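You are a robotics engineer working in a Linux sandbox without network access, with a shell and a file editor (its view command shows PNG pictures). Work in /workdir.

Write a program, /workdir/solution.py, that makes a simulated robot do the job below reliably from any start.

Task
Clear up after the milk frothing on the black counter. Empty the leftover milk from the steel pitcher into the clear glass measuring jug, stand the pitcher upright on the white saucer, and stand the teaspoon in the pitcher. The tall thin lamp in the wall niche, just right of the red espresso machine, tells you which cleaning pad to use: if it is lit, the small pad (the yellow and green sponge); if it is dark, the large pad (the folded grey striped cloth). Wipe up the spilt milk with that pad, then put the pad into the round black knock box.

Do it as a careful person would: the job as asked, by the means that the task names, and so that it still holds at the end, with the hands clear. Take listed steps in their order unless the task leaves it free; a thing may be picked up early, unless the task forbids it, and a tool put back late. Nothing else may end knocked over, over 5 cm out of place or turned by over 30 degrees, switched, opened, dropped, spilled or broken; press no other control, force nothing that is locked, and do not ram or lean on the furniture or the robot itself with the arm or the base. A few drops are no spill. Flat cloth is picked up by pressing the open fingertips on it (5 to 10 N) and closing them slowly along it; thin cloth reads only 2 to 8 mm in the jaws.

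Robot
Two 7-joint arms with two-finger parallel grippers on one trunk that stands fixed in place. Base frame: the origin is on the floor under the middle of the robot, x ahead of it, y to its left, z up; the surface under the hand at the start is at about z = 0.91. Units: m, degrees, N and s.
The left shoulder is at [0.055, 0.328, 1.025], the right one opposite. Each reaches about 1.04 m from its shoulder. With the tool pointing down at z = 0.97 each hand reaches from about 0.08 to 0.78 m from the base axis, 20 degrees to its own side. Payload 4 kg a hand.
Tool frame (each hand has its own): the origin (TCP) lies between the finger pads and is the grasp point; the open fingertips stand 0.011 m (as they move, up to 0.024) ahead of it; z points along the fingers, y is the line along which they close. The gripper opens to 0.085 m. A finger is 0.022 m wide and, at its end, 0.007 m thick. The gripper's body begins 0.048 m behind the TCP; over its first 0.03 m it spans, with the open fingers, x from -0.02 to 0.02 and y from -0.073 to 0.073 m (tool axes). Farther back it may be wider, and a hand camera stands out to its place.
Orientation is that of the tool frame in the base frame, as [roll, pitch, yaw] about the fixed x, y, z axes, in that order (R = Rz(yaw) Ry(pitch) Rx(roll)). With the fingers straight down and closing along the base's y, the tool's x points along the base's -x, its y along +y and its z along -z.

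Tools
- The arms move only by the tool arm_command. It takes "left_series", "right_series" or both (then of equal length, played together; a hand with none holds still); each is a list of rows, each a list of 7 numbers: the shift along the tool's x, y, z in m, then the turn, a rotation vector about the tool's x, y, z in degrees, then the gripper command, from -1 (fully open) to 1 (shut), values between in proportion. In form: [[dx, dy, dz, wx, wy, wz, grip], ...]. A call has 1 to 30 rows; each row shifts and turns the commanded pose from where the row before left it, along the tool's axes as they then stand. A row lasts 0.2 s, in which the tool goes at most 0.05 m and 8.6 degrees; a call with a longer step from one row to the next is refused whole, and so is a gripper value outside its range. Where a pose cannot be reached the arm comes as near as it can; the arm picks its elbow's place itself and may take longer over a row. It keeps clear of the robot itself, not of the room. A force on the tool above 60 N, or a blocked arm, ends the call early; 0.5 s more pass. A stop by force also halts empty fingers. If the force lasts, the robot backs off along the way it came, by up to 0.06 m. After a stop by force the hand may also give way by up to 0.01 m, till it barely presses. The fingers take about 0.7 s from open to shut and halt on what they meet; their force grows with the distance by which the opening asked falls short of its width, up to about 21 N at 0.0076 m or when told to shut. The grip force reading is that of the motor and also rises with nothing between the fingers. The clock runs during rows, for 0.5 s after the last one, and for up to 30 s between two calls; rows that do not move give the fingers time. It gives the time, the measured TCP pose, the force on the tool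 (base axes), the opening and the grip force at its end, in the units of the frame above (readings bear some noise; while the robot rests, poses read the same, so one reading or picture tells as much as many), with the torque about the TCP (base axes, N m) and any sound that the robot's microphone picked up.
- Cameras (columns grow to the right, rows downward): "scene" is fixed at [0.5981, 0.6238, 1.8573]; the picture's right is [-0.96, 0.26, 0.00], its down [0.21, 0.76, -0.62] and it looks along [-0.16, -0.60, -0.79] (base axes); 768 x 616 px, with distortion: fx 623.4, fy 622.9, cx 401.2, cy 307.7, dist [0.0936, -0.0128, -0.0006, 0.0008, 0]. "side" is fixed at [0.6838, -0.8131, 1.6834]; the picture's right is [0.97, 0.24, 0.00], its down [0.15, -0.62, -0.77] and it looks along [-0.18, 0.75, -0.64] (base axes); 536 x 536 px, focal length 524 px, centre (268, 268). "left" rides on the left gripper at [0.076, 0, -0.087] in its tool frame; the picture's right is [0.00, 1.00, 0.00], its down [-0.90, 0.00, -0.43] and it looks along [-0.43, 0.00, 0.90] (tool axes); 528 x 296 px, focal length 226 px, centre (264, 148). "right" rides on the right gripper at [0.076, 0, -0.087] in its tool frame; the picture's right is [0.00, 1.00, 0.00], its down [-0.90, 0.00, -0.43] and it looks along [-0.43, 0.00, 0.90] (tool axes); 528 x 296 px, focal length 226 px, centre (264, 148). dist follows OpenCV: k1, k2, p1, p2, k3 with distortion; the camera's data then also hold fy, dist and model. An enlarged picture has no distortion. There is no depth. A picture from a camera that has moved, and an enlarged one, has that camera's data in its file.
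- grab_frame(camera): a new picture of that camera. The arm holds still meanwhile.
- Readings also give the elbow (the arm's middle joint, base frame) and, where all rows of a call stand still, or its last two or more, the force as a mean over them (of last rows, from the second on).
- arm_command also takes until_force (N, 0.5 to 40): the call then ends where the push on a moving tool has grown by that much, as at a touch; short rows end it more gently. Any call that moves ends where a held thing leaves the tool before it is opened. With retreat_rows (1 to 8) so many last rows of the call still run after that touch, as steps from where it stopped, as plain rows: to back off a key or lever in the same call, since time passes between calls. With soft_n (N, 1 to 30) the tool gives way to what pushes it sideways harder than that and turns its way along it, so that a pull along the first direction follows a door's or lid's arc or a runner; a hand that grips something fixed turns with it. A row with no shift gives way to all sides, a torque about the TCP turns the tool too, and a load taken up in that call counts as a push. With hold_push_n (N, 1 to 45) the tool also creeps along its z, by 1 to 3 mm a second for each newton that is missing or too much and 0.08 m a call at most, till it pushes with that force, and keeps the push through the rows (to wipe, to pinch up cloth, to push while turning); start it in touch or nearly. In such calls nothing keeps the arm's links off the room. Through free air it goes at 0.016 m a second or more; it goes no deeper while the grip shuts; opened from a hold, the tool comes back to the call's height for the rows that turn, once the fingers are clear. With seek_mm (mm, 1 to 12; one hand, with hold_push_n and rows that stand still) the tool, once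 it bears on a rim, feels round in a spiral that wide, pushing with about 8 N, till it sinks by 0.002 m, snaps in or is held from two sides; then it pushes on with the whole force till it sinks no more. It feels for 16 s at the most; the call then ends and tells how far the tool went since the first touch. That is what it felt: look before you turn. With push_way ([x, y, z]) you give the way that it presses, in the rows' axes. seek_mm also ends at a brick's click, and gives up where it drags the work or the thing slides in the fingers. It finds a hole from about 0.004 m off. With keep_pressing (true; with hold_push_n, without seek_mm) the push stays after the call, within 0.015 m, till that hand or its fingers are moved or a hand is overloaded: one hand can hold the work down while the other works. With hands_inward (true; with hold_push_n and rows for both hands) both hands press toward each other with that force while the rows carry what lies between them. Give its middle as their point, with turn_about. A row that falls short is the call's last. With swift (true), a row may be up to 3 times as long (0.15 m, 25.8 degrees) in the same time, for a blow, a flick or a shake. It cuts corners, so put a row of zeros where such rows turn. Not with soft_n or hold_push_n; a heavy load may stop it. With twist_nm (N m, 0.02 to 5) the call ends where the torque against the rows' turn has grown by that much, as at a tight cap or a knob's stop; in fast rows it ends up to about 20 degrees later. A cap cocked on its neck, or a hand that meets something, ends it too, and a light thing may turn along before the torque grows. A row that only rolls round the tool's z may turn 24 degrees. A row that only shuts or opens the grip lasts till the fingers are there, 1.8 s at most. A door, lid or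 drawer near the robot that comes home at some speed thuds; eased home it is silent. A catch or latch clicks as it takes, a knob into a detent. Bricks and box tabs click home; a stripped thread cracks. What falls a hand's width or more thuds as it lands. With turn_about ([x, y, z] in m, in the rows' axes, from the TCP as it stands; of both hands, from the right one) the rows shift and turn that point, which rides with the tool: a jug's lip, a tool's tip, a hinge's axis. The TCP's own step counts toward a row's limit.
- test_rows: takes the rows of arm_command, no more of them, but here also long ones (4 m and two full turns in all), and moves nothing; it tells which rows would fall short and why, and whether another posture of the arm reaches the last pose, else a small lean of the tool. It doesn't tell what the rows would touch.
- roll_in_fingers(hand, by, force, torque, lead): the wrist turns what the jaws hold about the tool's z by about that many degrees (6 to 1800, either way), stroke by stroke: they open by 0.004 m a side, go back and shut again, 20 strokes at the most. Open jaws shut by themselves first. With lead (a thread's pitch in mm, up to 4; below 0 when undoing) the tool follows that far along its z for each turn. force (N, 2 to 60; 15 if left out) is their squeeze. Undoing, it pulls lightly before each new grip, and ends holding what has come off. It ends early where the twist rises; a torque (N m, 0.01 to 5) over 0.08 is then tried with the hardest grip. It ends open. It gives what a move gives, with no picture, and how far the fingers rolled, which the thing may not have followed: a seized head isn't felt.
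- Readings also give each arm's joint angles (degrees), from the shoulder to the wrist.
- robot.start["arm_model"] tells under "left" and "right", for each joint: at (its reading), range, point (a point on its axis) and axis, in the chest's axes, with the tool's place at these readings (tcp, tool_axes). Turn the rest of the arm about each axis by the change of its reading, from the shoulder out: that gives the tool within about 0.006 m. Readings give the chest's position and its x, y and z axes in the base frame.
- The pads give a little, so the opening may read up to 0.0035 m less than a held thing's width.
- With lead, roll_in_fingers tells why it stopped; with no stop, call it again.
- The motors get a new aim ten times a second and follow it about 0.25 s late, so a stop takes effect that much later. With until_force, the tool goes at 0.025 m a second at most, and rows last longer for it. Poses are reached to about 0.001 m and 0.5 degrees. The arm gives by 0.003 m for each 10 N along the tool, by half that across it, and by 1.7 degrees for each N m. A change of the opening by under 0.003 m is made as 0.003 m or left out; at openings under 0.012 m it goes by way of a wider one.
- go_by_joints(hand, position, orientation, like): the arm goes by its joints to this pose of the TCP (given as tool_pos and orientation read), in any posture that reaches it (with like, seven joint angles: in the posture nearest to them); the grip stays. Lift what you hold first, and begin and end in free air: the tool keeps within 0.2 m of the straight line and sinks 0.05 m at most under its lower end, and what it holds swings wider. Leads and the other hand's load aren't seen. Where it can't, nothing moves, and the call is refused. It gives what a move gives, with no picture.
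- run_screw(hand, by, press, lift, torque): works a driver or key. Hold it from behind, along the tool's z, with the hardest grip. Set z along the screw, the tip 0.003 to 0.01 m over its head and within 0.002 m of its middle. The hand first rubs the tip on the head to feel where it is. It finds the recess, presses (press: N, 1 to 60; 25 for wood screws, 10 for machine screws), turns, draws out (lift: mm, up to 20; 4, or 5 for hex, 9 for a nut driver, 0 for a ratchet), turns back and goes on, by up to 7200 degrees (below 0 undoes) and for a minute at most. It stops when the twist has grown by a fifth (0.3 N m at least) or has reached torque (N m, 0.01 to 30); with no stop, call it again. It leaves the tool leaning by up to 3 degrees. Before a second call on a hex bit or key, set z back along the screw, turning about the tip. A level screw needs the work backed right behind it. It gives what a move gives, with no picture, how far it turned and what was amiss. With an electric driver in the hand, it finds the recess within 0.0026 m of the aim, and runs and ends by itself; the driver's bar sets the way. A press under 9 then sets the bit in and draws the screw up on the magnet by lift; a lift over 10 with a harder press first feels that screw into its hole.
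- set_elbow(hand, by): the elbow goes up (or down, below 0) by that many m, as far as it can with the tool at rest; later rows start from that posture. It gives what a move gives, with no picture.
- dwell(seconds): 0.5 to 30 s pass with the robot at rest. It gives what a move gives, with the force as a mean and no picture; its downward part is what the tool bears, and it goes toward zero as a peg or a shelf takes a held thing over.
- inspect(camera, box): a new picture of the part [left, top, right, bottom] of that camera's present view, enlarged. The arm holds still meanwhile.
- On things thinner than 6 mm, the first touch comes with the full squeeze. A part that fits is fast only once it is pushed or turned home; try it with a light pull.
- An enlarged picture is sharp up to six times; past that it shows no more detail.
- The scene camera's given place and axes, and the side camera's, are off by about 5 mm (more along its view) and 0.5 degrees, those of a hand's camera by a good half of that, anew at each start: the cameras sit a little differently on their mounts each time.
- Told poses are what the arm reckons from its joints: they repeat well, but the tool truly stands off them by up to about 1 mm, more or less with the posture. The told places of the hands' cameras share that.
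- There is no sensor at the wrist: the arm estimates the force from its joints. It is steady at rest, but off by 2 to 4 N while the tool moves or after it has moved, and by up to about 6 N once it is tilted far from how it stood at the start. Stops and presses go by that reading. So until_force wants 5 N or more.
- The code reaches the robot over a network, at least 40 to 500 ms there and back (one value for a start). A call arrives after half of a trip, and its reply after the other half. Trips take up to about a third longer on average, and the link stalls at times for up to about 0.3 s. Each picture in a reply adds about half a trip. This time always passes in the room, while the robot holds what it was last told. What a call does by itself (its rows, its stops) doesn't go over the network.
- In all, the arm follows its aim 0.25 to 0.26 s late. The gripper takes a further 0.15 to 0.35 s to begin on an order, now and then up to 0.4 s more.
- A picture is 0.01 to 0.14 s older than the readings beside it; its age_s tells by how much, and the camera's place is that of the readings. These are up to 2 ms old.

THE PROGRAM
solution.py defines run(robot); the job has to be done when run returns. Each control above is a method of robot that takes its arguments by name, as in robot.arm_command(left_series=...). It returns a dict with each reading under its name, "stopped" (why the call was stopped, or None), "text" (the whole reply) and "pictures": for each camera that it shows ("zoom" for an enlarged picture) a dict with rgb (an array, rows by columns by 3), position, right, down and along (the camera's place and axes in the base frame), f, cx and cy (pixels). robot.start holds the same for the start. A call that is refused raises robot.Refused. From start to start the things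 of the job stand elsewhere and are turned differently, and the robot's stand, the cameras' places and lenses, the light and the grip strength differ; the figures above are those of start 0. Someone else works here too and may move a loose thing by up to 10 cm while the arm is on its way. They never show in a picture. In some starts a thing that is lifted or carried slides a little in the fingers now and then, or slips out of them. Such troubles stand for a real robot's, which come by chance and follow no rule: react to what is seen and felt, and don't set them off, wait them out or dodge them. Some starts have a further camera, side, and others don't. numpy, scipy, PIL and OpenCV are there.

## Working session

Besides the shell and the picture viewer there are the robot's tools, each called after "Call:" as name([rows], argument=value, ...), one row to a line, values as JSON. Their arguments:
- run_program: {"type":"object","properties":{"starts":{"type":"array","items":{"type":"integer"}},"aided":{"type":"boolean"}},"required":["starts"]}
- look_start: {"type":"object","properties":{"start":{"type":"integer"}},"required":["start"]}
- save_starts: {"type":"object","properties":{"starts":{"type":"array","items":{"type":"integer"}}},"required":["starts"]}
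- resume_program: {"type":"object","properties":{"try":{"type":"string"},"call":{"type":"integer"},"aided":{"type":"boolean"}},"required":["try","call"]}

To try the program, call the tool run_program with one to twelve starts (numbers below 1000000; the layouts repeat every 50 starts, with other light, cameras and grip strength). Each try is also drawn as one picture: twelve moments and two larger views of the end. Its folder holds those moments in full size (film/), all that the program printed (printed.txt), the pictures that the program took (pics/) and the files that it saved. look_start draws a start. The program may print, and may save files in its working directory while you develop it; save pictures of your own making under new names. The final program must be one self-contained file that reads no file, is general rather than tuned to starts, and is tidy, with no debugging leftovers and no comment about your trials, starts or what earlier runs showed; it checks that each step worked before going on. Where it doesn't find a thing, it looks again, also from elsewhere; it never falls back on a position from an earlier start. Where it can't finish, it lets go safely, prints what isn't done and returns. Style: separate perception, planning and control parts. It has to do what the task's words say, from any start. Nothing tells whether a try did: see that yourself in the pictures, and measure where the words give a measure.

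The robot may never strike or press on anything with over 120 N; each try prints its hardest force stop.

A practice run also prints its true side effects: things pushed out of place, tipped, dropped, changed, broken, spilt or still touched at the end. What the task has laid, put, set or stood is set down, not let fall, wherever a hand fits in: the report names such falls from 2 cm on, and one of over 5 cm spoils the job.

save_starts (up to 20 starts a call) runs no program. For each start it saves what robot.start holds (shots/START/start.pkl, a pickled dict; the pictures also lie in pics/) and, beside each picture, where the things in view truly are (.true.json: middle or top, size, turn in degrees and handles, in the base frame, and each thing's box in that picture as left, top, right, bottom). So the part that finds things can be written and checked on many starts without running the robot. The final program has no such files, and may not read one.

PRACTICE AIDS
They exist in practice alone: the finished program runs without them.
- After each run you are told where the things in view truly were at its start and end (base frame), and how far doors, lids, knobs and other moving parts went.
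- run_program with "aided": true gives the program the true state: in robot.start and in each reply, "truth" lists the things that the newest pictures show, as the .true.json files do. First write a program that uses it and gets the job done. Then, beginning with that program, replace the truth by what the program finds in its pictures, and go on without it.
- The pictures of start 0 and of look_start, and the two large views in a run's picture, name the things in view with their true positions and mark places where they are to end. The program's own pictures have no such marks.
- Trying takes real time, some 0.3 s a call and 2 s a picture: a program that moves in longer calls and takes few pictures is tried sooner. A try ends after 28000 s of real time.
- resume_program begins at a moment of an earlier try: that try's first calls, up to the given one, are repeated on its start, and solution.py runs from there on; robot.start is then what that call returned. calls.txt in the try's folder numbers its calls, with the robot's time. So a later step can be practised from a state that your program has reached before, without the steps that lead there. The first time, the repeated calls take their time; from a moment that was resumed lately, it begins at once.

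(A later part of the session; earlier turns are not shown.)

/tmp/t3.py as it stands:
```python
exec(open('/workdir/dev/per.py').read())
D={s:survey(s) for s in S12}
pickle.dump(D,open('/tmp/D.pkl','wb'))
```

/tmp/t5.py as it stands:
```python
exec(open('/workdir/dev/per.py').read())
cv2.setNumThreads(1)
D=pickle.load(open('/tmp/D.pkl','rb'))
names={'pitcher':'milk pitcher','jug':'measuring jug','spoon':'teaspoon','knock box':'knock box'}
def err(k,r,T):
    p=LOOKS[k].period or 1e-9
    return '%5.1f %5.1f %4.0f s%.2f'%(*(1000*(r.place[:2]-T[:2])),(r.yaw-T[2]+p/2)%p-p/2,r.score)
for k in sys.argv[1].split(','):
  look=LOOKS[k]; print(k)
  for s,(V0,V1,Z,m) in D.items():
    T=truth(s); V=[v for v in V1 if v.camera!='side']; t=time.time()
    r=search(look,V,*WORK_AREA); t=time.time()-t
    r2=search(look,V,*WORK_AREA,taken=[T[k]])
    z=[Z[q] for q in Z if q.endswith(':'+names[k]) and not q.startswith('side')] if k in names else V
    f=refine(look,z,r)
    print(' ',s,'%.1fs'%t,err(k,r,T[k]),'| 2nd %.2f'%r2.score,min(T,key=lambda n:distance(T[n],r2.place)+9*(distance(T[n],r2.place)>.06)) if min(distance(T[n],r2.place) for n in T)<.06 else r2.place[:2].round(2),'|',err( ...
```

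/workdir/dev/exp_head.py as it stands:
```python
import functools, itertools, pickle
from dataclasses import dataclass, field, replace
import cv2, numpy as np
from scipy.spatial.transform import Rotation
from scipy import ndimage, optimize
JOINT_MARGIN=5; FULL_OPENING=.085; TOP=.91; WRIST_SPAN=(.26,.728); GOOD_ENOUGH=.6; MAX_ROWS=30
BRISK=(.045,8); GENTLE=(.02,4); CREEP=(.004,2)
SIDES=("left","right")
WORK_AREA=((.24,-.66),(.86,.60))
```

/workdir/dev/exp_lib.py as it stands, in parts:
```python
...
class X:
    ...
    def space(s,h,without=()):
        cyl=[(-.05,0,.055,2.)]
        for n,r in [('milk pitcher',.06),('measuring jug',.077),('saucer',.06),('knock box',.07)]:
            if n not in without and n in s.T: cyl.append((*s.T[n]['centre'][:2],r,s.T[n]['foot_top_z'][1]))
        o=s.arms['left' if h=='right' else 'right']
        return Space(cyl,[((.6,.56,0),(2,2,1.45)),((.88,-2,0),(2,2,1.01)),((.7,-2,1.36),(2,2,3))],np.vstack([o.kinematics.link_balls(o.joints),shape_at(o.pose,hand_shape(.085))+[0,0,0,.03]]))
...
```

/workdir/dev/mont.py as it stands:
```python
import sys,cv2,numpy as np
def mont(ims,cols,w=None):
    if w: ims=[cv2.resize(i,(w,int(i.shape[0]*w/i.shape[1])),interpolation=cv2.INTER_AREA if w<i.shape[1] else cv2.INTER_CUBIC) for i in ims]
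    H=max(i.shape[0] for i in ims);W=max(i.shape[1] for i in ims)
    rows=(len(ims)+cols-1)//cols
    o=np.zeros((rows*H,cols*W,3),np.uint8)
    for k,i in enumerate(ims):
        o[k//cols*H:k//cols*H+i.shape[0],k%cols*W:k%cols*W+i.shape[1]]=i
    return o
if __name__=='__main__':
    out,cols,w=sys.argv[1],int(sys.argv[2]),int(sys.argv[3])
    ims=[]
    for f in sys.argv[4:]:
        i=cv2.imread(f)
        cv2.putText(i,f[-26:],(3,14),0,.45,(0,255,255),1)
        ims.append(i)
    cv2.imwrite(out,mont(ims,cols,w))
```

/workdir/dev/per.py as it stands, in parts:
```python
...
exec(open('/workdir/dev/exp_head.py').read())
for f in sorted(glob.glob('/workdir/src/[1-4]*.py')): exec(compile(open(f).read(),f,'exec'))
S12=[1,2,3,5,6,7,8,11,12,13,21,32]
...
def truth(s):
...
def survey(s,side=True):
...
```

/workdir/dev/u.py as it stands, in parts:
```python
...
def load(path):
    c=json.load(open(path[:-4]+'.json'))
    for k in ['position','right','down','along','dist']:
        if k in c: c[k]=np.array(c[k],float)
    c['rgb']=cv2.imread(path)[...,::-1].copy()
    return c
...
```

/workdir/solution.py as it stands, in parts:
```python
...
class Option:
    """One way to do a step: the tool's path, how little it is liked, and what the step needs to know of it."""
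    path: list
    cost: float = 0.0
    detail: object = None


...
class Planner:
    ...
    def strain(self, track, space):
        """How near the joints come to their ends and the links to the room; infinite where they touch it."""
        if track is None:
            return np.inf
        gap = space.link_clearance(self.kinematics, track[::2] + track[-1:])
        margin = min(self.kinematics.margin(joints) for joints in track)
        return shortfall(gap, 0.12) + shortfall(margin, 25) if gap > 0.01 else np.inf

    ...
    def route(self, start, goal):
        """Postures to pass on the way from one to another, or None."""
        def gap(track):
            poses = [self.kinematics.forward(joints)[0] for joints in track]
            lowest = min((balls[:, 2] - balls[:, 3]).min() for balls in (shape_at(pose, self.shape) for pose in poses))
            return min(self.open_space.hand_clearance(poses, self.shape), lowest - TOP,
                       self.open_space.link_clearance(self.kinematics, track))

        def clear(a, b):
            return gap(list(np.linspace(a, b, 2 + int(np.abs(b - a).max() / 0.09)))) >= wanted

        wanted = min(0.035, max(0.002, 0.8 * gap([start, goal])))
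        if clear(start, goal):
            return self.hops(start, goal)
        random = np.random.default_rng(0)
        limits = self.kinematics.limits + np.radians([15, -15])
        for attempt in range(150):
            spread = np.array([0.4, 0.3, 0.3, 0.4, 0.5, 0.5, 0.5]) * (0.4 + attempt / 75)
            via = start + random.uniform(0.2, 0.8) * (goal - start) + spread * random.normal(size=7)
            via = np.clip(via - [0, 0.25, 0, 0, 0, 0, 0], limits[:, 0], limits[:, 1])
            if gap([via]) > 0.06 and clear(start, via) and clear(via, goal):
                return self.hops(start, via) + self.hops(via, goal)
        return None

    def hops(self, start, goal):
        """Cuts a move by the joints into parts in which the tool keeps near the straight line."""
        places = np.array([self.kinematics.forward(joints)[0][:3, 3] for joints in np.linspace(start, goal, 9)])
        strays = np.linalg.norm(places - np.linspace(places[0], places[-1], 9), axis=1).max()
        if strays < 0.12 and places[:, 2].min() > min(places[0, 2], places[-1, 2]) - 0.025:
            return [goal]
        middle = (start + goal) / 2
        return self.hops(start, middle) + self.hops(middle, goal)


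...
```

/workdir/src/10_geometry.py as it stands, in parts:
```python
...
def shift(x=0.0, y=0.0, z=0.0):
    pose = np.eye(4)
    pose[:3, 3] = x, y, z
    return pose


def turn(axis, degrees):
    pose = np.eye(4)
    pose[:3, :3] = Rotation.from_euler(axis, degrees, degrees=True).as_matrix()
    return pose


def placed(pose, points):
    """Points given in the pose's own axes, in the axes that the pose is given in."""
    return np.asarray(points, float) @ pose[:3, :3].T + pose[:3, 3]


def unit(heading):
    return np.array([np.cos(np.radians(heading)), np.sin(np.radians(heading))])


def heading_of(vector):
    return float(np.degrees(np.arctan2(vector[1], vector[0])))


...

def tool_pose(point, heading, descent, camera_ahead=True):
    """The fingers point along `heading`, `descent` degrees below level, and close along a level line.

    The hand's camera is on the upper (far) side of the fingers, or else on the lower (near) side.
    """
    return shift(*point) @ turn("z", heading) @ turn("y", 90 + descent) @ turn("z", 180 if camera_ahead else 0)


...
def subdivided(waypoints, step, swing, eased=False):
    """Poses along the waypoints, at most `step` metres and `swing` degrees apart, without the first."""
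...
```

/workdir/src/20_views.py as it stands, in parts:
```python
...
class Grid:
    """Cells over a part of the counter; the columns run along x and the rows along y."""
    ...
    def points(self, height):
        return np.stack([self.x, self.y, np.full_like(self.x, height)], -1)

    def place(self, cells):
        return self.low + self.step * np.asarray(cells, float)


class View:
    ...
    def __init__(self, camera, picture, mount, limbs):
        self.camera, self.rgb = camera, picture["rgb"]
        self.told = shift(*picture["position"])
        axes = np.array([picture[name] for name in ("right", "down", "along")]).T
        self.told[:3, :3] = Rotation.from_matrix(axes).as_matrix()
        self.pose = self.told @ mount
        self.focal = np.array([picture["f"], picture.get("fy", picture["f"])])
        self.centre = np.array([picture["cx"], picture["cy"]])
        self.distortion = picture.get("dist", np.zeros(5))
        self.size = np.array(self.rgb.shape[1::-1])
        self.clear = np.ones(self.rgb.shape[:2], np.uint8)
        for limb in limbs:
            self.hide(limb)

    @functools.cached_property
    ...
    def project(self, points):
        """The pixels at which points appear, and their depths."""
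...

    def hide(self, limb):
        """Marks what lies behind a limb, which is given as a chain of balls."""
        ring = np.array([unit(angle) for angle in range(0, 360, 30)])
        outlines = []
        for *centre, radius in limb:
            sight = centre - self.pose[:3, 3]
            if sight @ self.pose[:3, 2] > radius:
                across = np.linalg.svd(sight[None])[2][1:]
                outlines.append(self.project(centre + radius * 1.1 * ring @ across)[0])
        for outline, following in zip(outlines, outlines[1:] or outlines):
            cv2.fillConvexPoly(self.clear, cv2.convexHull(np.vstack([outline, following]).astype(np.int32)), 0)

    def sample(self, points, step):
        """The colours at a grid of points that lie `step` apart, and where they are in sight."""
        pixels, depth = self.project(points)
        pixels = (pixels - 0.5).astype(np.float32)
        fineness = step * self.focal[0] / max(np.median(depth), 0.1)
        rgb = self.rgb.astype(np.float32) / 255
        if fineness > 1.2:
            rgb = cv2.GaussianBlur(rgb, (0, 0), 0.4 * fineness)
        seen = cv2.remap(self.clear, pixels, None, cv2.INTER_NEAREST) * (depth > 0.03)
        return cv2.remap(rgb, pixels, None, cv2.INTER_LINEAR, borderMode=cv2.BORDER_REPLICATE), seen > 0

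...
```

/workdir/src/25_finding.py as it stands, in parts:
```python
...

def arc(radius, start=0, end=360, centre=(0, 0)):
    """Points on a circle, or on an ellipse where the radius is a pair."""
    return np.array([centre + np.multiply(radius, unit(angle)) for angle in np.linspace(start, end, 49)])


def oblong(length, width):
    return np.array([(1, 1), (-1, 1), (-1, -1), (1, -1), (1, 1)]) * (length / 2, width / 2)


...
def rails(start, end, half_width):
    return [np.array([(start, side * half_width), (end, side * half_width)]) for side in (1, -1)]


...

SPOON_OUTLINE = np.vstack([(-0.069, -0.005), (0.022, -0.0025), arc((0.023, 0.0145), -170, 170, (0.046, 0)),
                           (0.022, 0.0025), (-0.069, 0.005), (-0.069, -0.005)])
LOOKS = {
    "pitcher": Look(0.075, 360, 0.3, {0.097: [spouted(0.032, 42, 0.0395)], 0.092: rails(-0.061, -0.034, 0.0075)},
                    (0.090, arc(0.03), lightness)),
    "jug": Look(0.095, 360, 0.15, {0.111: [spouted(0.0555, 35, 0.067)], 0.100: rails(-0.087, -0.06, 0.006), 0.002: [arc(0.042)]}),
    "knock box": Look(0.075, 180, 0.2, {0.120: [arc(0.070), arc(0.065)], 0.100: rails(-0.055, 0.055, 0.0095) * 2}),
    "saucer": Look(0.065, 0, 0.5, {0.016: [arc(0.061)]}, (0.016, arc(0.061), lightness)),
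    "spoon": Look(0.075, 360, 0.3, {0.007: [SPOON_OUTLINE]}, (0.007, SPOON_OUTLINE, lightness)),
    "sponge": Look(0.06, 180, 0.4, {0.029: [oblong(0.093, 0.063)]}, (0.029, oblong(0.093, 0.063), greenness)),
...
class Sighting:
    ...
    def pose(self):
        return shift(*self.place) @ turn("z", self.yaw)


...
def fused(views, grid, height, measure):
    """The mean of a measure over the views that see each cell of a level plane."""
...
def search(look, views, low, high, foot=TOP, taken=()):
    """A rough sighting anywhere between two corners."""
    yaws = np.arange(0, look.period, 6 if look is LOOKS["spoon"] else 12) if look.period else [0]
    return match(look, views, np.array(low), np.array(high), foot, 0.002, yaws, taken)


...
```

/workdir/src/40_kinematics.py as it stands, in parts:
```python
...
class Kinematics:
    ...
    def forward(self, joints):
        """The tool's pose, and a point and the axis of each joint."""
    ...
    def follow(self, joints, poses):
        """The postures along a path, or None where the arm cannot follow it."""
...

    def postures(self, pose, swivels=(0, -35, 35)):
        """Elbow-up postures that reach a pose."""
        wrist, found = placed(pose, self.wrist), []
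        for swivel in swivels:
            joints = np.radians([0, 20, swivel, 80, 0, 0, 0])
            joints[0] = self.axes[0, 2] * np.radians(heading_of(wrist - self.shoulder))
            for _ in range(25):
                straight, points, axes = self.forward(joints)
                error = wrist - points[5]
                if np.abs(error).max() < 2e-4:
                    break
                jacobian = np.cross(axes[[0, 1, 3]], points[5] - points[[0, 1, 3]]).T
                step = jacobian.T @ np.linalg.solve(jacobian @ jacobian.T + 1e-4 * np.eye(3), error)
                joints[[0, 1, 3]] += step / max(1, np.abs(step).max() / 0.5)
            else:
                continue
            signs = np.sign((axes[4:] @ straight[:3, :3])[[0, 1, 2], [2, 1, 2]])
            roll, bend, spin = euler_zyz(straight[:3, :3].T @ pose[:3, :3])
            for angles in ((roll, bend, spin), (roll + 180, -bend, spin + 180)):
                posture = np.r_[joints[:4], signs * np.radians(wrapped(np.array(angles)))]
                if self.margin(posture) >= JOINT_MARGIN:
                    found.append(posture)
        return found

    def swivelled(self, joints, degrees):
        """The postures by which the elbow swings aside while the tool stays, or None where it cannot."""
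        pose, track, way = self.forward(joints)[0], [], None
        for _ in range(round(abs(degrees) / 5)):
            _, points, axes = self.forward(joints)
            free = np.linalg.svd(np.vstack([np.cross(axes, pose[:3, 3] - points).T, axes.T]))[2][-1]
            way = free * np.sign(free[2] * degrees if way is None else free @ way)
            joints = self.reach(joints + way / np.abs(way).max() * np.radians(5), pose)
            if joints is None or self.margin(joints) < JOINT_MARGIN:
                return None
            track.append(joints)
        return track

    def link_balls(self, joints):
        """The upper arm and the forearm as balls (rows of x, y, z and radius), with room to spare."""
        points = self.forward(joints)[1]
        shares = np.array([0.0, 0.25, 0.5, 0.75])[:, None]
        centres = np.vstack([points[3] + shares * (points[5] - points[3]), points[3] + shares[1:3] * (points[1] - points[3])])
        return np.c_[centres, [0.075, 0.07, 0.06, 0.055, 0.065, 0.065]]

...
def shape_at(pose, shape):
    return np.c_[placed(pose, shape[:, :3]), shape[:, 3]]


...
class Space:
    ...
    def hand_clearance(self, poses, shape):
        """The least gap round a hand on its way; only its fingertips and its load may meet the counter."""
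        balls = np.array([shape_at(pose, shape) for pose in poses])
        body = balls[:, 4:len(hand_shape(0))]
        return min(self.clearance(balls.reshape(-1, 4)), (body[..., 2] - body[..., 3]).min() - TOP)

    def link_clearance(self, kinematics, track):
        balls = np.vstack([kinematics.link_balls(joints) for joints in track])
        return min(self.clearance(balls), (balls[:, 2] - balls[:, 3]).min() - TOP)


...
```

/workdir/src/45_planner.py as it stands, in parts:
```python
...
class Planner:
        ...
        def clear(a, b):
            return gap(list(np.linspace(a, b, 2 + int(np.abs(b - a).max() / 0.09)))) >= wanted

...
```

```bash
cd /workdir; python3 - <<'E'
p='/workdir/src/20_views.py'; s=open(p).read()
old=s[s.index("    def hide(self, limb):"):s.index("    def sample(self")]
new='''    def hide(self, corners):
        """Marks what lies behind the convex body with these corners."""
        cv2.fillConvexPoly(self.clear, cv2.convexHull(self.project(corners)[0].astype(np.int32)), 0)

    def hide_limb(self, balls):
        outlines = []
        for *centre, radius in balls:
            sight = centre - self.pose[:3, 3]
            if sight @ self.pose[:3, 2] > radius:
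                outlines.append(centre + 1.1 * radius * arc(1)[::4] @ np.linalg.svd(sight[None])[2][1:])
        for pair in zip(outlines, outlines[1:] or outlines):
            self.hide(np.vstack(pair))

    def without(self, cylinders):
        """The same view with upright cylinders (x, y, radius, top) hidden as well."""
        view = copy.copy(self)
        view.clear = self.clear.copy()
        for x, y, radius, top in cylinders:
            view.hide([(*point, height) for point in arc(radius, centre=(x, y))[::3] for height in (TOP, top)])
        return view

'''
s=s.replace(old,new).replace("            self.hide(limb)\n","            self.hide_limb(limb)\n")
open(p,'w').write(s)
p='/workdir/src/25_finding.py'; s=open(p).read()
a=s[s.index("def arc("):s.index("def oblong(")]
s=s.replace(a,'')
s+='''def find_milk(views, low, high):
    """The points of the counter on which milk lies, blob by blob, the largest first; None out of sight."""
    def whiteness(view, rgb, _):
        return np.clip((rgb.min(-1, keepdims=True) / view.counter_level - 2.2) / 1.0, 0, 1)

    grid = Grid(low, high, 0.002)
    white = fused(views, grid, TOP + 0.001, whiteness)
    if white is None:
        return None
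    labels, count = ndimage.label(ndimage.binary_opening(white[..., 0] > 0.62))
    blobs = [np.c_[grid.x[labels == label], grid.y[labels == label]] for label in range(1, count + 1)]
    return sorted(blobs, key=len, reverse=True)


def read_lamp(view):
    """Whether the lamp is lit, or None where no tall thin pale bar shows before the orange wall."""
    ahead = np.r_[unit(heading_of(LAMP_NICHE - view.pose[:3, 3])), 0]
    wall = Grid((-0.3, -0.25), (0.3, 0.25), 0.002)
    rgb, seen = view.sample(LAMP_NICHE + wall.x[..., None] * np.cross(ahead, (0, 0, 1)) + wall.y[..., None] * (0, 0, 1), wall.step)
    red, green, blue = np.moveaxis(cv2.GaussianBlur(rgb, (0, 0), 0.8) + 0.01, -1, 0)
    orange = seen & (blue < 0.36 * red) & (green > 0.22 * red) & (green < 0.62 * red)
    pale = cv2.morphologyEx((seen & ((blue > 0.42 * red) | (green > 0.7 * red))).astype(np.uint8), cv2.MORPH_OPEN, np.ones((15, 2)))
    for rows, columns in ndimage.find_objects(ndimage.label(pale)[0]):
        height, width = (wall.step * (part.stop - part.start) for part in (rows, columns))
        if 0.15 < height < 0.42 and 0.008 < width < 0.3 * height and orange[rows, columns.stop + 2:columns.stop + 8].sum() > 3 * height / wall.step:
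            glare = (green[rows, columns] > 0.88) & (blue[rows, columns] > 0.6)
            return bool(glare.any(axis=1).mean() > 0.5)
    return None


'''
open(p,'w').write(s)
p='/workdir/src/10_geometry.py'; s=open(p).read()
s=s.replace("def tool_pose(",a+"def tool_pose(")
open(p,'w').write(s)
E
sed -i 's/^import functools/import copy, functools/' dev/exp_head.py; echo 'LAMP_NICHE=np.array([1.15,.66,1.2])' >> dev/exp_head.py
python3 /tmp/t3.py
cat > /tmp/t6.py <<'E'
exec(open('/workdir/dev/per.py').read())
D=pickle.load(open('/tmp/D.pkl','rb'))
BULK={'pitcher':[(0,.043,.098),(-.057,.017,.096)],'jug':[(0,.058,.113),(.045,.024,.113),(-.075,.02,.108)],'knock box':[(0,.073,.121)],'saucer':[(0,.061,.019)],'spoon':[(x,.024,.014) for x in(-.046,0,.046)],'sponge':[(x,.042,.031) for x in(-.018,.018)],'cloth':[(x,.062,.015) for x in(-.015,.015)]}
for s,(V0,V1,Z,m) in D.items():
    T=truth(s); V=[v for v in V1 if v.camera!='side']
    c=search(LOOKS['cloth'],V,*WORK_AREA,taken=[T[k] for k in T if k!='cloth']); c2=search(LOOKS['cloth'],V,*WORK_AREA,taken=[T[k] for k in T]+[c.place]); 
    cyl=[(*(np.array(T[k][:2])+x*unit(T[k][2])),r+.004,TOP+h) for k in T for x,r,h in BULK[k]]+[(*c.place[:2],.08,.925)]
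    B=find_milk([v.without(cyl) for v in V],*WORK_AREA)
    print(s,read_lamp(Z['lamp']),read_lamp(Z['lampwide']),'cloth',c.place[:2].round(3),round(c.yaw),round(c.score,2),round(c2.score,2),np.round(T.get('cloth',0),3),[(len(b),b.mean(0).round(3).tolist(),np.ptp(b,axis=0).round(3).tolist()) for b in B[:3]],[round(v.counter_level,2) for v in V])
E
python3 /tmp/t6.py
```

```text
1 True True cloth [0.429 0.428] 105 0.67 0.28 0 [(717, [0.45, 0.069], [0.048, 0.072]), (116, [0.855, -0.227], [0.012, 0.04]), (55, [0.857, -0.008], [0.008, 0.028])] [0.08, 0.21, 0.19]
2 True True cloth [0.38  0.429] 106 0.64 0.28 [  0.381   0.431 103.658] [(730, [0.399, 0.07], [0.05, 0.07]), (204, [0.813, -0.012], [0.028, 0.036]), (203, [0.846, 0.336], [0.028, 0.034])] [0.14, 0.19, 0.19]
3 True True cloth [0.428 0.429] 105 0.56 0.24 [  0.431   0.431 103.658] [(757, [0.448, 0.068], [0.052, 0.072]), (143, [0.853, -0.226], [0.016, 0.038]), (95, [0.856, -0.011], [0.01, 0.038])] [0.11, 0.26, 0.18]
5 True True cloth [0.48 0.48] 108 0.27 0.25 0 [(714, [0.5, 0.12], [0.048, 0.07])] [0.21, 0.25, 0.21]
6 True True cloth [0.43 0.43] 106 0.65 0.29 [  0.431   0.431 103.658] [(718, [0.448, 0.07], [0.048, 0.07]), (131, [0.853, -0.229], [0.018, 0.034]), (89, [0.854, -0.567], [0.014, 0.026])] [0.16, 0.22, 0.2]
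7 True True cloth [0.479 0.427] 105 0.61 0.27 [  0.481   0.431 103.658] [(758, [0.499, 0.068], [0.05, 0.072]), (438, [0.512, -0.575], [0.064, 0.054]), (22, [0.47, 0.186], [0.012, 0.008])] [0.1, 0.2, 0.17]
8 True True cloth [0.379 0.379] 105 0.68 0.26 [  0.381   0.381 103.658] [(716, [0.398, 0.019], [0.048, 0.07]), (230, [0.807, -0.277], [0.03, 0.042]), (215, [0.814, -0.064], [0.028, 0.04])] [0.1, 0.18, 0.18]
11 True True cloth [0.43 0.38] 105 0.65 0.26 [  0.431   0.381 103.658] [(707, [0.449, 0.019], [0.048, 0.07]), (97, [0.853, -0.28], [0.016, 0.026]), (62, [0.856, -0.061], [0.01, 0.026])] [0.18, 0.22, 0.18]
12 True True cloth [0.431 0.43 ] 105 0.64 0.29 [  0.431   0.431 103.658] [(719, [0.45, 0.071], [0.048, 0.07]), (90, [0.854, -0.228], [0.014, 0.03]), (71, [0.856, -0.564], [0.01, 0.028])] [0.15, 0.2, 0.19]
13 True True cloth [0.428 0.478] 108 0.32 0.23 0 [(718, [0.45, 0.12], [0.048, 0.07]), (115, [0.449, -0.333], [0.034, 0.02]), (83, [0.855, -0.18], [0.012, 0.028])] [0.14, 0.23, 0.18]
21 True True cloth [0.429 0.428] 105 0.64 0.25 [  0.431   0.431 103.658] [(720, [0.45, 0.069], [0.048, 0.07]), (123, [0.854, -0.226], [0.014, 0.038]), (58, [0.857, -0.009], [0.008, 0.03])] [0.09, 0.21, 0.19]
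32 True False cloth [0.43  0.428] 105 0.67 0.24 [  0.431   0.431 103.658] [(734, [0.449, 0.069], [0.05, 0.07]), (140, [0.854, -0.228], [0.016, 0.038]), (85, [0.856, -0.012], [0.01, 0.036])] [0.09, 0.19, 0.18]
```

```bash
cd /workdir; cat > /tmp/t7.py <<'E'
exec(open('/workdir/dev/per.py').read())
D=pickle.load(open('/tmp/D.pkl','rb'))
# spoon height profile: lateral position of the bright ridge in each view against the view's lateral slope
for x in (-.064,-.055,-.045,-.03,-.015,0,.015):
    A=[];B=[]
    for i,(s,(V0,V1,Z,m)) in enumerate(D.items()):
        T=truth(s); P=shift(*T['spoon'][:2])@turn('z',T['spoon'][2])
        for v in [Z[q] for q in Z if q.endswith(':teaspoon')]:
            g=Grid((x-.004,-.02),(x+.004,.02),.0004); rgb,seen=v.sample(placed(P,g.points(.917)),.0004)
            if not seen.all(): continue
            pr=np.abs(np.gradient(cv2.GaussianBlur(np.sqrt(rgb),(0,0),1),axis=0)).sum(2).mean(1); pr=np.maximum(pr-3*np.median(pr),0)
            if pr.sum()==0: continue
            ys=g.y[:,0][pr>.25*pr.max()]; c=placed(np.linalg.inv(P),v.pose[:3,3]); r=np.zeros(13); r[i]=1; r[12]=-c[1]/(c[2]-.917)
            A.append(r);B.append(((ys.min()+ys.max())/2,np.ptp(ys)))
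    B=np.array(B); sol=np.linalg.lstsq(np.array(A),B[:,0],rcond=None)[0]; print(x,'height',round(7+1000*sol[12],1),'width',np.median(B[:,1]).round(4),(1000*sol[:12]).round(1))
for s,(V0,V1,Z,m) in D.items():
    g=Grid((.4,.3),(.95,.9),.004); v=[v for v in V1 if v.camera=='left'][0]
    rgb,seen=v.sample(g.points(.96),g.step); red=seen&(rgb[...,0]>.3)&(rgb[...,1]<.25*rgb[...,0])
    red=ndimage.binary_opening(red,iterations=2); lab,n=ndimage.label(red); b=lab==np.bincount(lab[lab>0]).argmax()
    c=search(LOOKS['cloth'],[v],(.3,.3),(.6,.6)).place[:2]
    k=np.array([g.x[b].min(),g.y[b].min()]); print(s,b.sum(),k,(k-c).round(3))
E
python3 /tmp/t7.py
```

```text
-0.064 height 1.7 width 0.0104 [ 0.4  0.1  0.2 -0.8 -0.6  0.7 -0.4 -1.3  0.8 -1.6 -1.2  1.4]
-0.055 height 1.5 width 0.01 [ 0.5 -0.3  0.2 -0.7 -0.6  0.7 -0.9 -1.2  0.9 -1.5 -1.1  0.4]
-0.045 height 1.9 width 0.0096 [ 0.2  0.3  0.1 -0.5 -0.8  0.9 -0.9 -0.7  0.8 -2.4 -0.6  0.4]
-0.03 height 4.1 width 0.0092 [ 0.3  0.5  0.4 -0.3 -0.9  2.   0.2 -0.6  0.6 -1.5 -0.4  0. ]
-0.015 height 7.5 width 0.0076 [ 0.6  0.4  0.5 -0.3 -0.7  1.4 -0.4 -0.5  0.9 -1.4 -0.2  0. ]
0 height 10.8 width 0.006 [ 1.   0.4  0.7 -0.3 -0.4  0.8  0.4 -0.5  1.2 -1.3  0.   0.7]
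0.015 height 13.1 width 0.006 [ 1.   0.5  1.  -0.1 -0.8  1.1 -0.1 -0.6  1.3 -1.1 -0.1  0.9]
1 1201 [0.676 0.604] [0.247 0.176]
2 1033 [0.616 0.604] [0.237 0.176]
3 1278 [0.668 0.604] [0.239 0.176]
5 1401 [0.736 0.66 ] [0.256 0.181]
6 1267 [0.676 0.604] [0.247 0.175]
7 1388 [0.724 0.608] [0.245 0.181]
8 1223 [0.612 0.552] [0.233 0.172]
11 1467 [0.668 0.552] [0.238 0.172]
12 1243 [0.672 0.608] [0.243 0.178]
13 1505 [0.68 0.66] [0.237 0.19 ]
21 1248 [0.676 0.608] [0.247 0.179]
32 1229 [0.672 0.604] [0.243 0.176]
```

```bash
cd /workdir
cat > src/00_head.py <<'E'
"""Clears up after the milk frothing.

The parts, in order: geometry, perception (pictures, finding things, keeping track of them),
planning (the arms, the choice of motions, the ways to do each step), control, and the job itself.
Lengths are in metres and angles in degrees, except for joint angles, which are in radians.
"""

import copy
import functools
import itertools
from dataclasses import dataclass, replace

import cv2
import numpy as np
from scipy import ndimage
from scipy.spatial.transform import Rotation

# The room
TOP = 0.91                                      # height of the counter
WORK_AREA = ((0.24, -0.66), (0.86, 0.60))       # corners of the part of it that is searched
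LAMP_NICHE = np.array([1.15, 0.66, 1.2])        # about where to look for the lamp

# The robot
SIDES = ("left", "right")
FULL_OPENING = 0.085
JOINT_MARGIN = 5                                # degrees kept from the ends of the joints
WRIST_SPAN = (0.26, 0.728)                      # least and greatest distance from shoulder to wrist
MAX_ROWS = 30
BRISK, GENTLE, CREEP = (0.045, 8), (0.02, 4), (0.004, 2)    # metres and degrees in a row


E
python3 - <<'E'
p='/workdir/src/25_finding.py'; s=open(p).read()
s=s.replace('''SPOON_OUTLINE = np.vstack([(-0.069, -0.005), (0.022, -0.0025), arc((0.023, 0.0145), -170, 170, (0.046, 0)),
                           (0.022, 0.0025), (-0.069, 0.005), (-0.069, -0.005)])
''','''SPOON_END = np.array([(-0.035, 0.0045), (-0.069, 0.005), (-0.069, -0.005), (-0.035, -0.0045)])
SPOON_BOWL = np.vstack([(-0.005, -0.0025), (0.022, -0.0025), arc((0.023, 0.0145), -170, 170, (0.046, 0)), (0.022, 0.0025), (-0.005, 0.0025)])
''').replace('''{0.007: [SPOON_OUTLINE]}, (0.007, SPOON_OUTLINE, lightness)),''','''{0.002: [SPOON_END], 0.007: rails(-0.035, -0.005, 0.0035), 0.011: [SPOON_BOWL]},
                  (0.007, np.vstack([SPOON_END, SPOON_BOWL]), lightness)),''')
s=s.replace('''def read_lamp(view):''','''def find_machine(views):
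    """The corner of the red espresso machine that points at the robot, or None."""
    def redness(_, rgb, seen):
        return ((rgb[..., :1] > 0.2) & (rgb[..., 1:2] < 0.25 * rgb[..., :1])).astype(float)

    grid = Grid((0.4, 0.3), (0.95, 0.9), 0.004)
    red = fused(views, grid, TOP + 0.05, redness)
    if red is None:
        return None
    labels, count = ndimage.label(ndimage.binary_opening(red[..., 0] > 0.5, iterations=2))
    if count == 0:
        return None
    body = labels == np.bincount(labels[labels > 0]).argmax()
    return np.array([grid.x[body].min(), grid.y[body].min()]) if body.sum() > 400 else None


def read_lamp(view):''')
open(p,'w').write(s)
p='/workdir/src/40_kinematics.py'; s=open(p).read()
s=s.replace(s[s.index("    def swivelled("):s.index("    def link_balls(")],'')
open(p,'w').write(s)
E
cat > dev/exp_head.py <<'E'
import pickle
E
sed -i "s#\[1-4\]\*.py#[0-4]*.py#" dev/per.py
python3 /tmp/t5.py spoon
cat > src/45_planner.py <<'E'
# ---------------------------------------------------------------- planning: the choice of motions

@dataclass
class Option:
    """One way to do a step: the tool's path, how little it is liked, and what the step needs to know of it."""
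    path: list
    cost: float = 0.0
    detail: object = None


@dataclass
class Plan:
    """An option that the arm can follow; the postures of `route` lead to its path, and `end` is the last on it."""
    option: Option
    cost: float
    route: list
    end: np.ndarray


@dataclass
class Planner:
    """Chooses among options by playing them through with one arm.

    On the route, `shape` (the hand and its load) keeps clear of all of `space`; on the path itself,
    `work_shape` keeps clear of `work_space`, which leaves out what the step is meant to touch.
    Where `upright` is given, that axis of the tool stays pointing up on the route.
    """
    kinematics: Kinematics
    shape: np.ndarray
    space: Space
    work_shape: np.ndarray
    work_space: Space
    upright: np.ndarray = None

    def ranked(self, options):
        """The options in which the hand is clear, with their costs and poses, the best first."""
        ranked = []
        for option in options:
            wrists = np.array([placed(pose, self.kinematics.wrist) for pose in option.path])
            spans = np.linalg.norm(wrists - self.kinematics.shoulder, axis=1)
            if WRIST_SPAN[0] < spans.min() and spans.max() < WRIST_SPAN[1]:
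                poses = option.path[:1] + (subdivided(option.path, 0.025, 8) if len(option.path) > 1 else [])
                gap = min(self.work_space.hand_clearance(poses, self.work_shape), self.space.hand_clearance(poses[:1], self.shape))
                if gap > 0.002:
                    ranked.append((option.cost + 2 * shortfall(gap, 0.015), option, poses))
        return sorted(ranked, key=lambda entry: entry[0])

    def strain(self, track):
        """How near the joints come to their ends and the links to the room; infinite where they touch it."""
        if track is None:
            return np.inf
        gap = self.work_space.link_clearance(self.kinematics, track[::2] + track[-1:])
        margin = min(self.kinematics.margin(joints) for joints in track)
        return shortfall(gap, 0.1) + shortfall(margin, 25) if gap > 0.01 else np.inf

    def plans(self, joints, options):
        """Plans from a posture, in about the order of their worth."""
        ranked, pending = self.ranked(options), []
        for index, (cost, option, poses) in enumerate(ranked):
            for posture in self.kinematics.postures(poses[0]):
                track = self.kinematics.follow(posture, poses)
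                travel = 0.2 * np.abs(posture - joints).max() + 0.12 * abs(posture[2]) + 0.08 * abs(posture[4])
                total = cost + travel + self.strain(track)
                if np.isfinite(total):
                    pending.append(Plan(option, total, [posture], track[-1]))
            pending.sort(key=lambda plan: plan.cost)
            bound = ranked[index + 1][0] + 0.6 if index + 1 < len(ranked) else np.inf
            while pending and pending[0].cost <= bound:
                plan = pending.pop(0)
                route = self.route(joints, plan.route[0])
                if route:
                    yield replace(plan, route=route)

    def plan(self, joints, options):
        return next(self.plans(joints, options), None)

    def can_follow(self, joints, path):
        """Whether the tool can go straight on from a posture through the poses of a path."""
        poses = subdivided([self.kinematics.forward(joints)[0]] + path, 0.025, 8)
        return self.work_space.hand_clearance(poses[2:] or poses, self.work_shape) > -0.002 \
            and np.isfinite(self.strain(self.kinematics.follow(joints, poses)))

    def gap(self, track):
        """The least room round arm, hand and load in these postures; none where the load would tilt."""
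        poses = [self.kinematics.forward(joints)[0] for joints in track]
        if self.upright is not None and min(pose[2, :3] @ self.upright for pose in poses) < np.cos(np.radians(18)):
            return -1.0
        lowest = min((balls[:, 2] - balls[:, 3]).min() for balls in (shape_at(pose, self.shape) for pose in poses))
        return min(self.space.hand_clearance(poses, self.shape), lowest - TOP, self.space.link_clearance(self.kinematics, track))

    def route(self, start, goal):
        """Postures to pass on the way from one to another, or None."""
        def clear(a, b):
            return self.gap(np.linspace(a, b, 2 + int(np.abs(b - a).max() / 0.09))) >= wanted

        wanted = np.clip(0.8 * self.gap([start, goal]), 0.002, 0.035)
        if clear(start, goal):
            return self.hops(start, goal)
        random = np.random.default_rng(0)
        limits = self.kinematics.limits + np.radians([15, -15])
        for attempt in range(60):
            spread = np.array([0.4, 0.3, 0.3, 0.4, 0.5, 0.5, 0.5]) * attempt / 30
            via = start + random.uniform(0.3, 0.7) * (goal - start) + spread * random.normal(size=7)
            via = self.righted(np.clip(via - [0, 0.2, 0, 0, 0, 0, 0], limits[:, 0], limits[:, 1]))
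            if via is not None and self.gap([via]) > 0.05 and clear(start, via) and clear(via, goal):
                return self.hops(start, via) + self.hops(via, goal)
        return None

    def righted(self, joints):
        """A nearby posture in which the load stands upright, or None."""
        if self.upright is None:
            return joints
        pose = self.kinematics.forward(joints)[0]
        level = pose.copy()
        level[:3, :3] = Rotation.align_vectors([(0, 0, 1)], [pose[:3, :3] @ self.upright])[0].as_matrix() @ pose[:3, :3]
        track = self.kinematics.follow(joints, subdivided([pose, level], 0.03, 10))
        return track[-1] if track else None

    def hops(self, start, goal):
        """Cuts a move by the joints into parts in which the tool keeps near the straight line."""
        places = np.array([self.kinematics.forward(joints)[0][:3, 3] for joints in np.linspace(start, goal, 9)])
        strays = np.linalg.norm(places - np.linspace(places[0], places[-1], 9), axis=1).max()
        if strays < 0.14 and places[:, 2].min() > min(places[0, 2], places[-1, 2]) - 0.03:
            return [goal]
        middle = (start + goal) / 2
        return self.hops(start, middle) + self.hops(middle, goal)


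def shortfall(value, wanted):
    return max(0.0, 1 - value / wanted) ** 2


E
sed -i 's/def postures(self, pose, swivels=(0, -35, 35)):/def postures(self, pose, swivels=(0, -30, 30, -60, 60)):/' src/40_kinematics.py
```

```text
spoon
  1 3.1s   1.9  -0.3    1 s0.67 | 2nd 0.34 [0.47 0.45] |   1.7  -1.3    1 s0.71
  2 2.9s  -0.9  -2.1    2 s0.55 | 2nd 0.37 pitcher |  -0.3  -0.9    1 s0.61
  3 3.2s  -1.1  -0.6    1 s0.63 | 2nd 0.36 sponge |  -1.0  -0.6    1 s0.67
  5 2.9s   0.6  -1.4   -1 s0.63 | 2nd 0.31 pitcher |  -0.3  -1.2   -0 s0.71
  6 2.9s  -1.1  -0.9   -1 s0.58 | 2nd 0.33 cloth |  -1.3  -1.1   -1 s0.66
  7 3.3s   1.3  -0.8    1 s0.55 | 2nd 0.32 cloth |   1.1  -1.1    1 s0.55
  8 3.1s  -1.6  -1.0    0 s0.57 | 2nd 0.36 [ 0.85 -0.65] |  -0.8  -0.9    0 s0.67
  11 3.3s  -0.6  -2.7   -1 s0.61 | 2nd 0.36 cloth |  -0.9  -2.0   -0 s0.63
  12 3.4s   1.1  -0.3   -1 s0.69 | 2nd 0.34 [ 0.86 -0.06] |   0.7  -0.5   -1 s0.70
  13 3.4s   1.9  -0.9   -0 s0.65 | 2nd 0.35 pitcher |   1.6   0.0   -1 s0.71
  21 3.3s   1.2  -0.1    0 s0.59 | 2nd 0.35 cloth |   0.9  -0.2    1 s0.65
  32 3.7s   1.0  -0.7    1 s0.46 | 2nd 0.34 cloth |  -0.2  -0.5    0 s0.63
```

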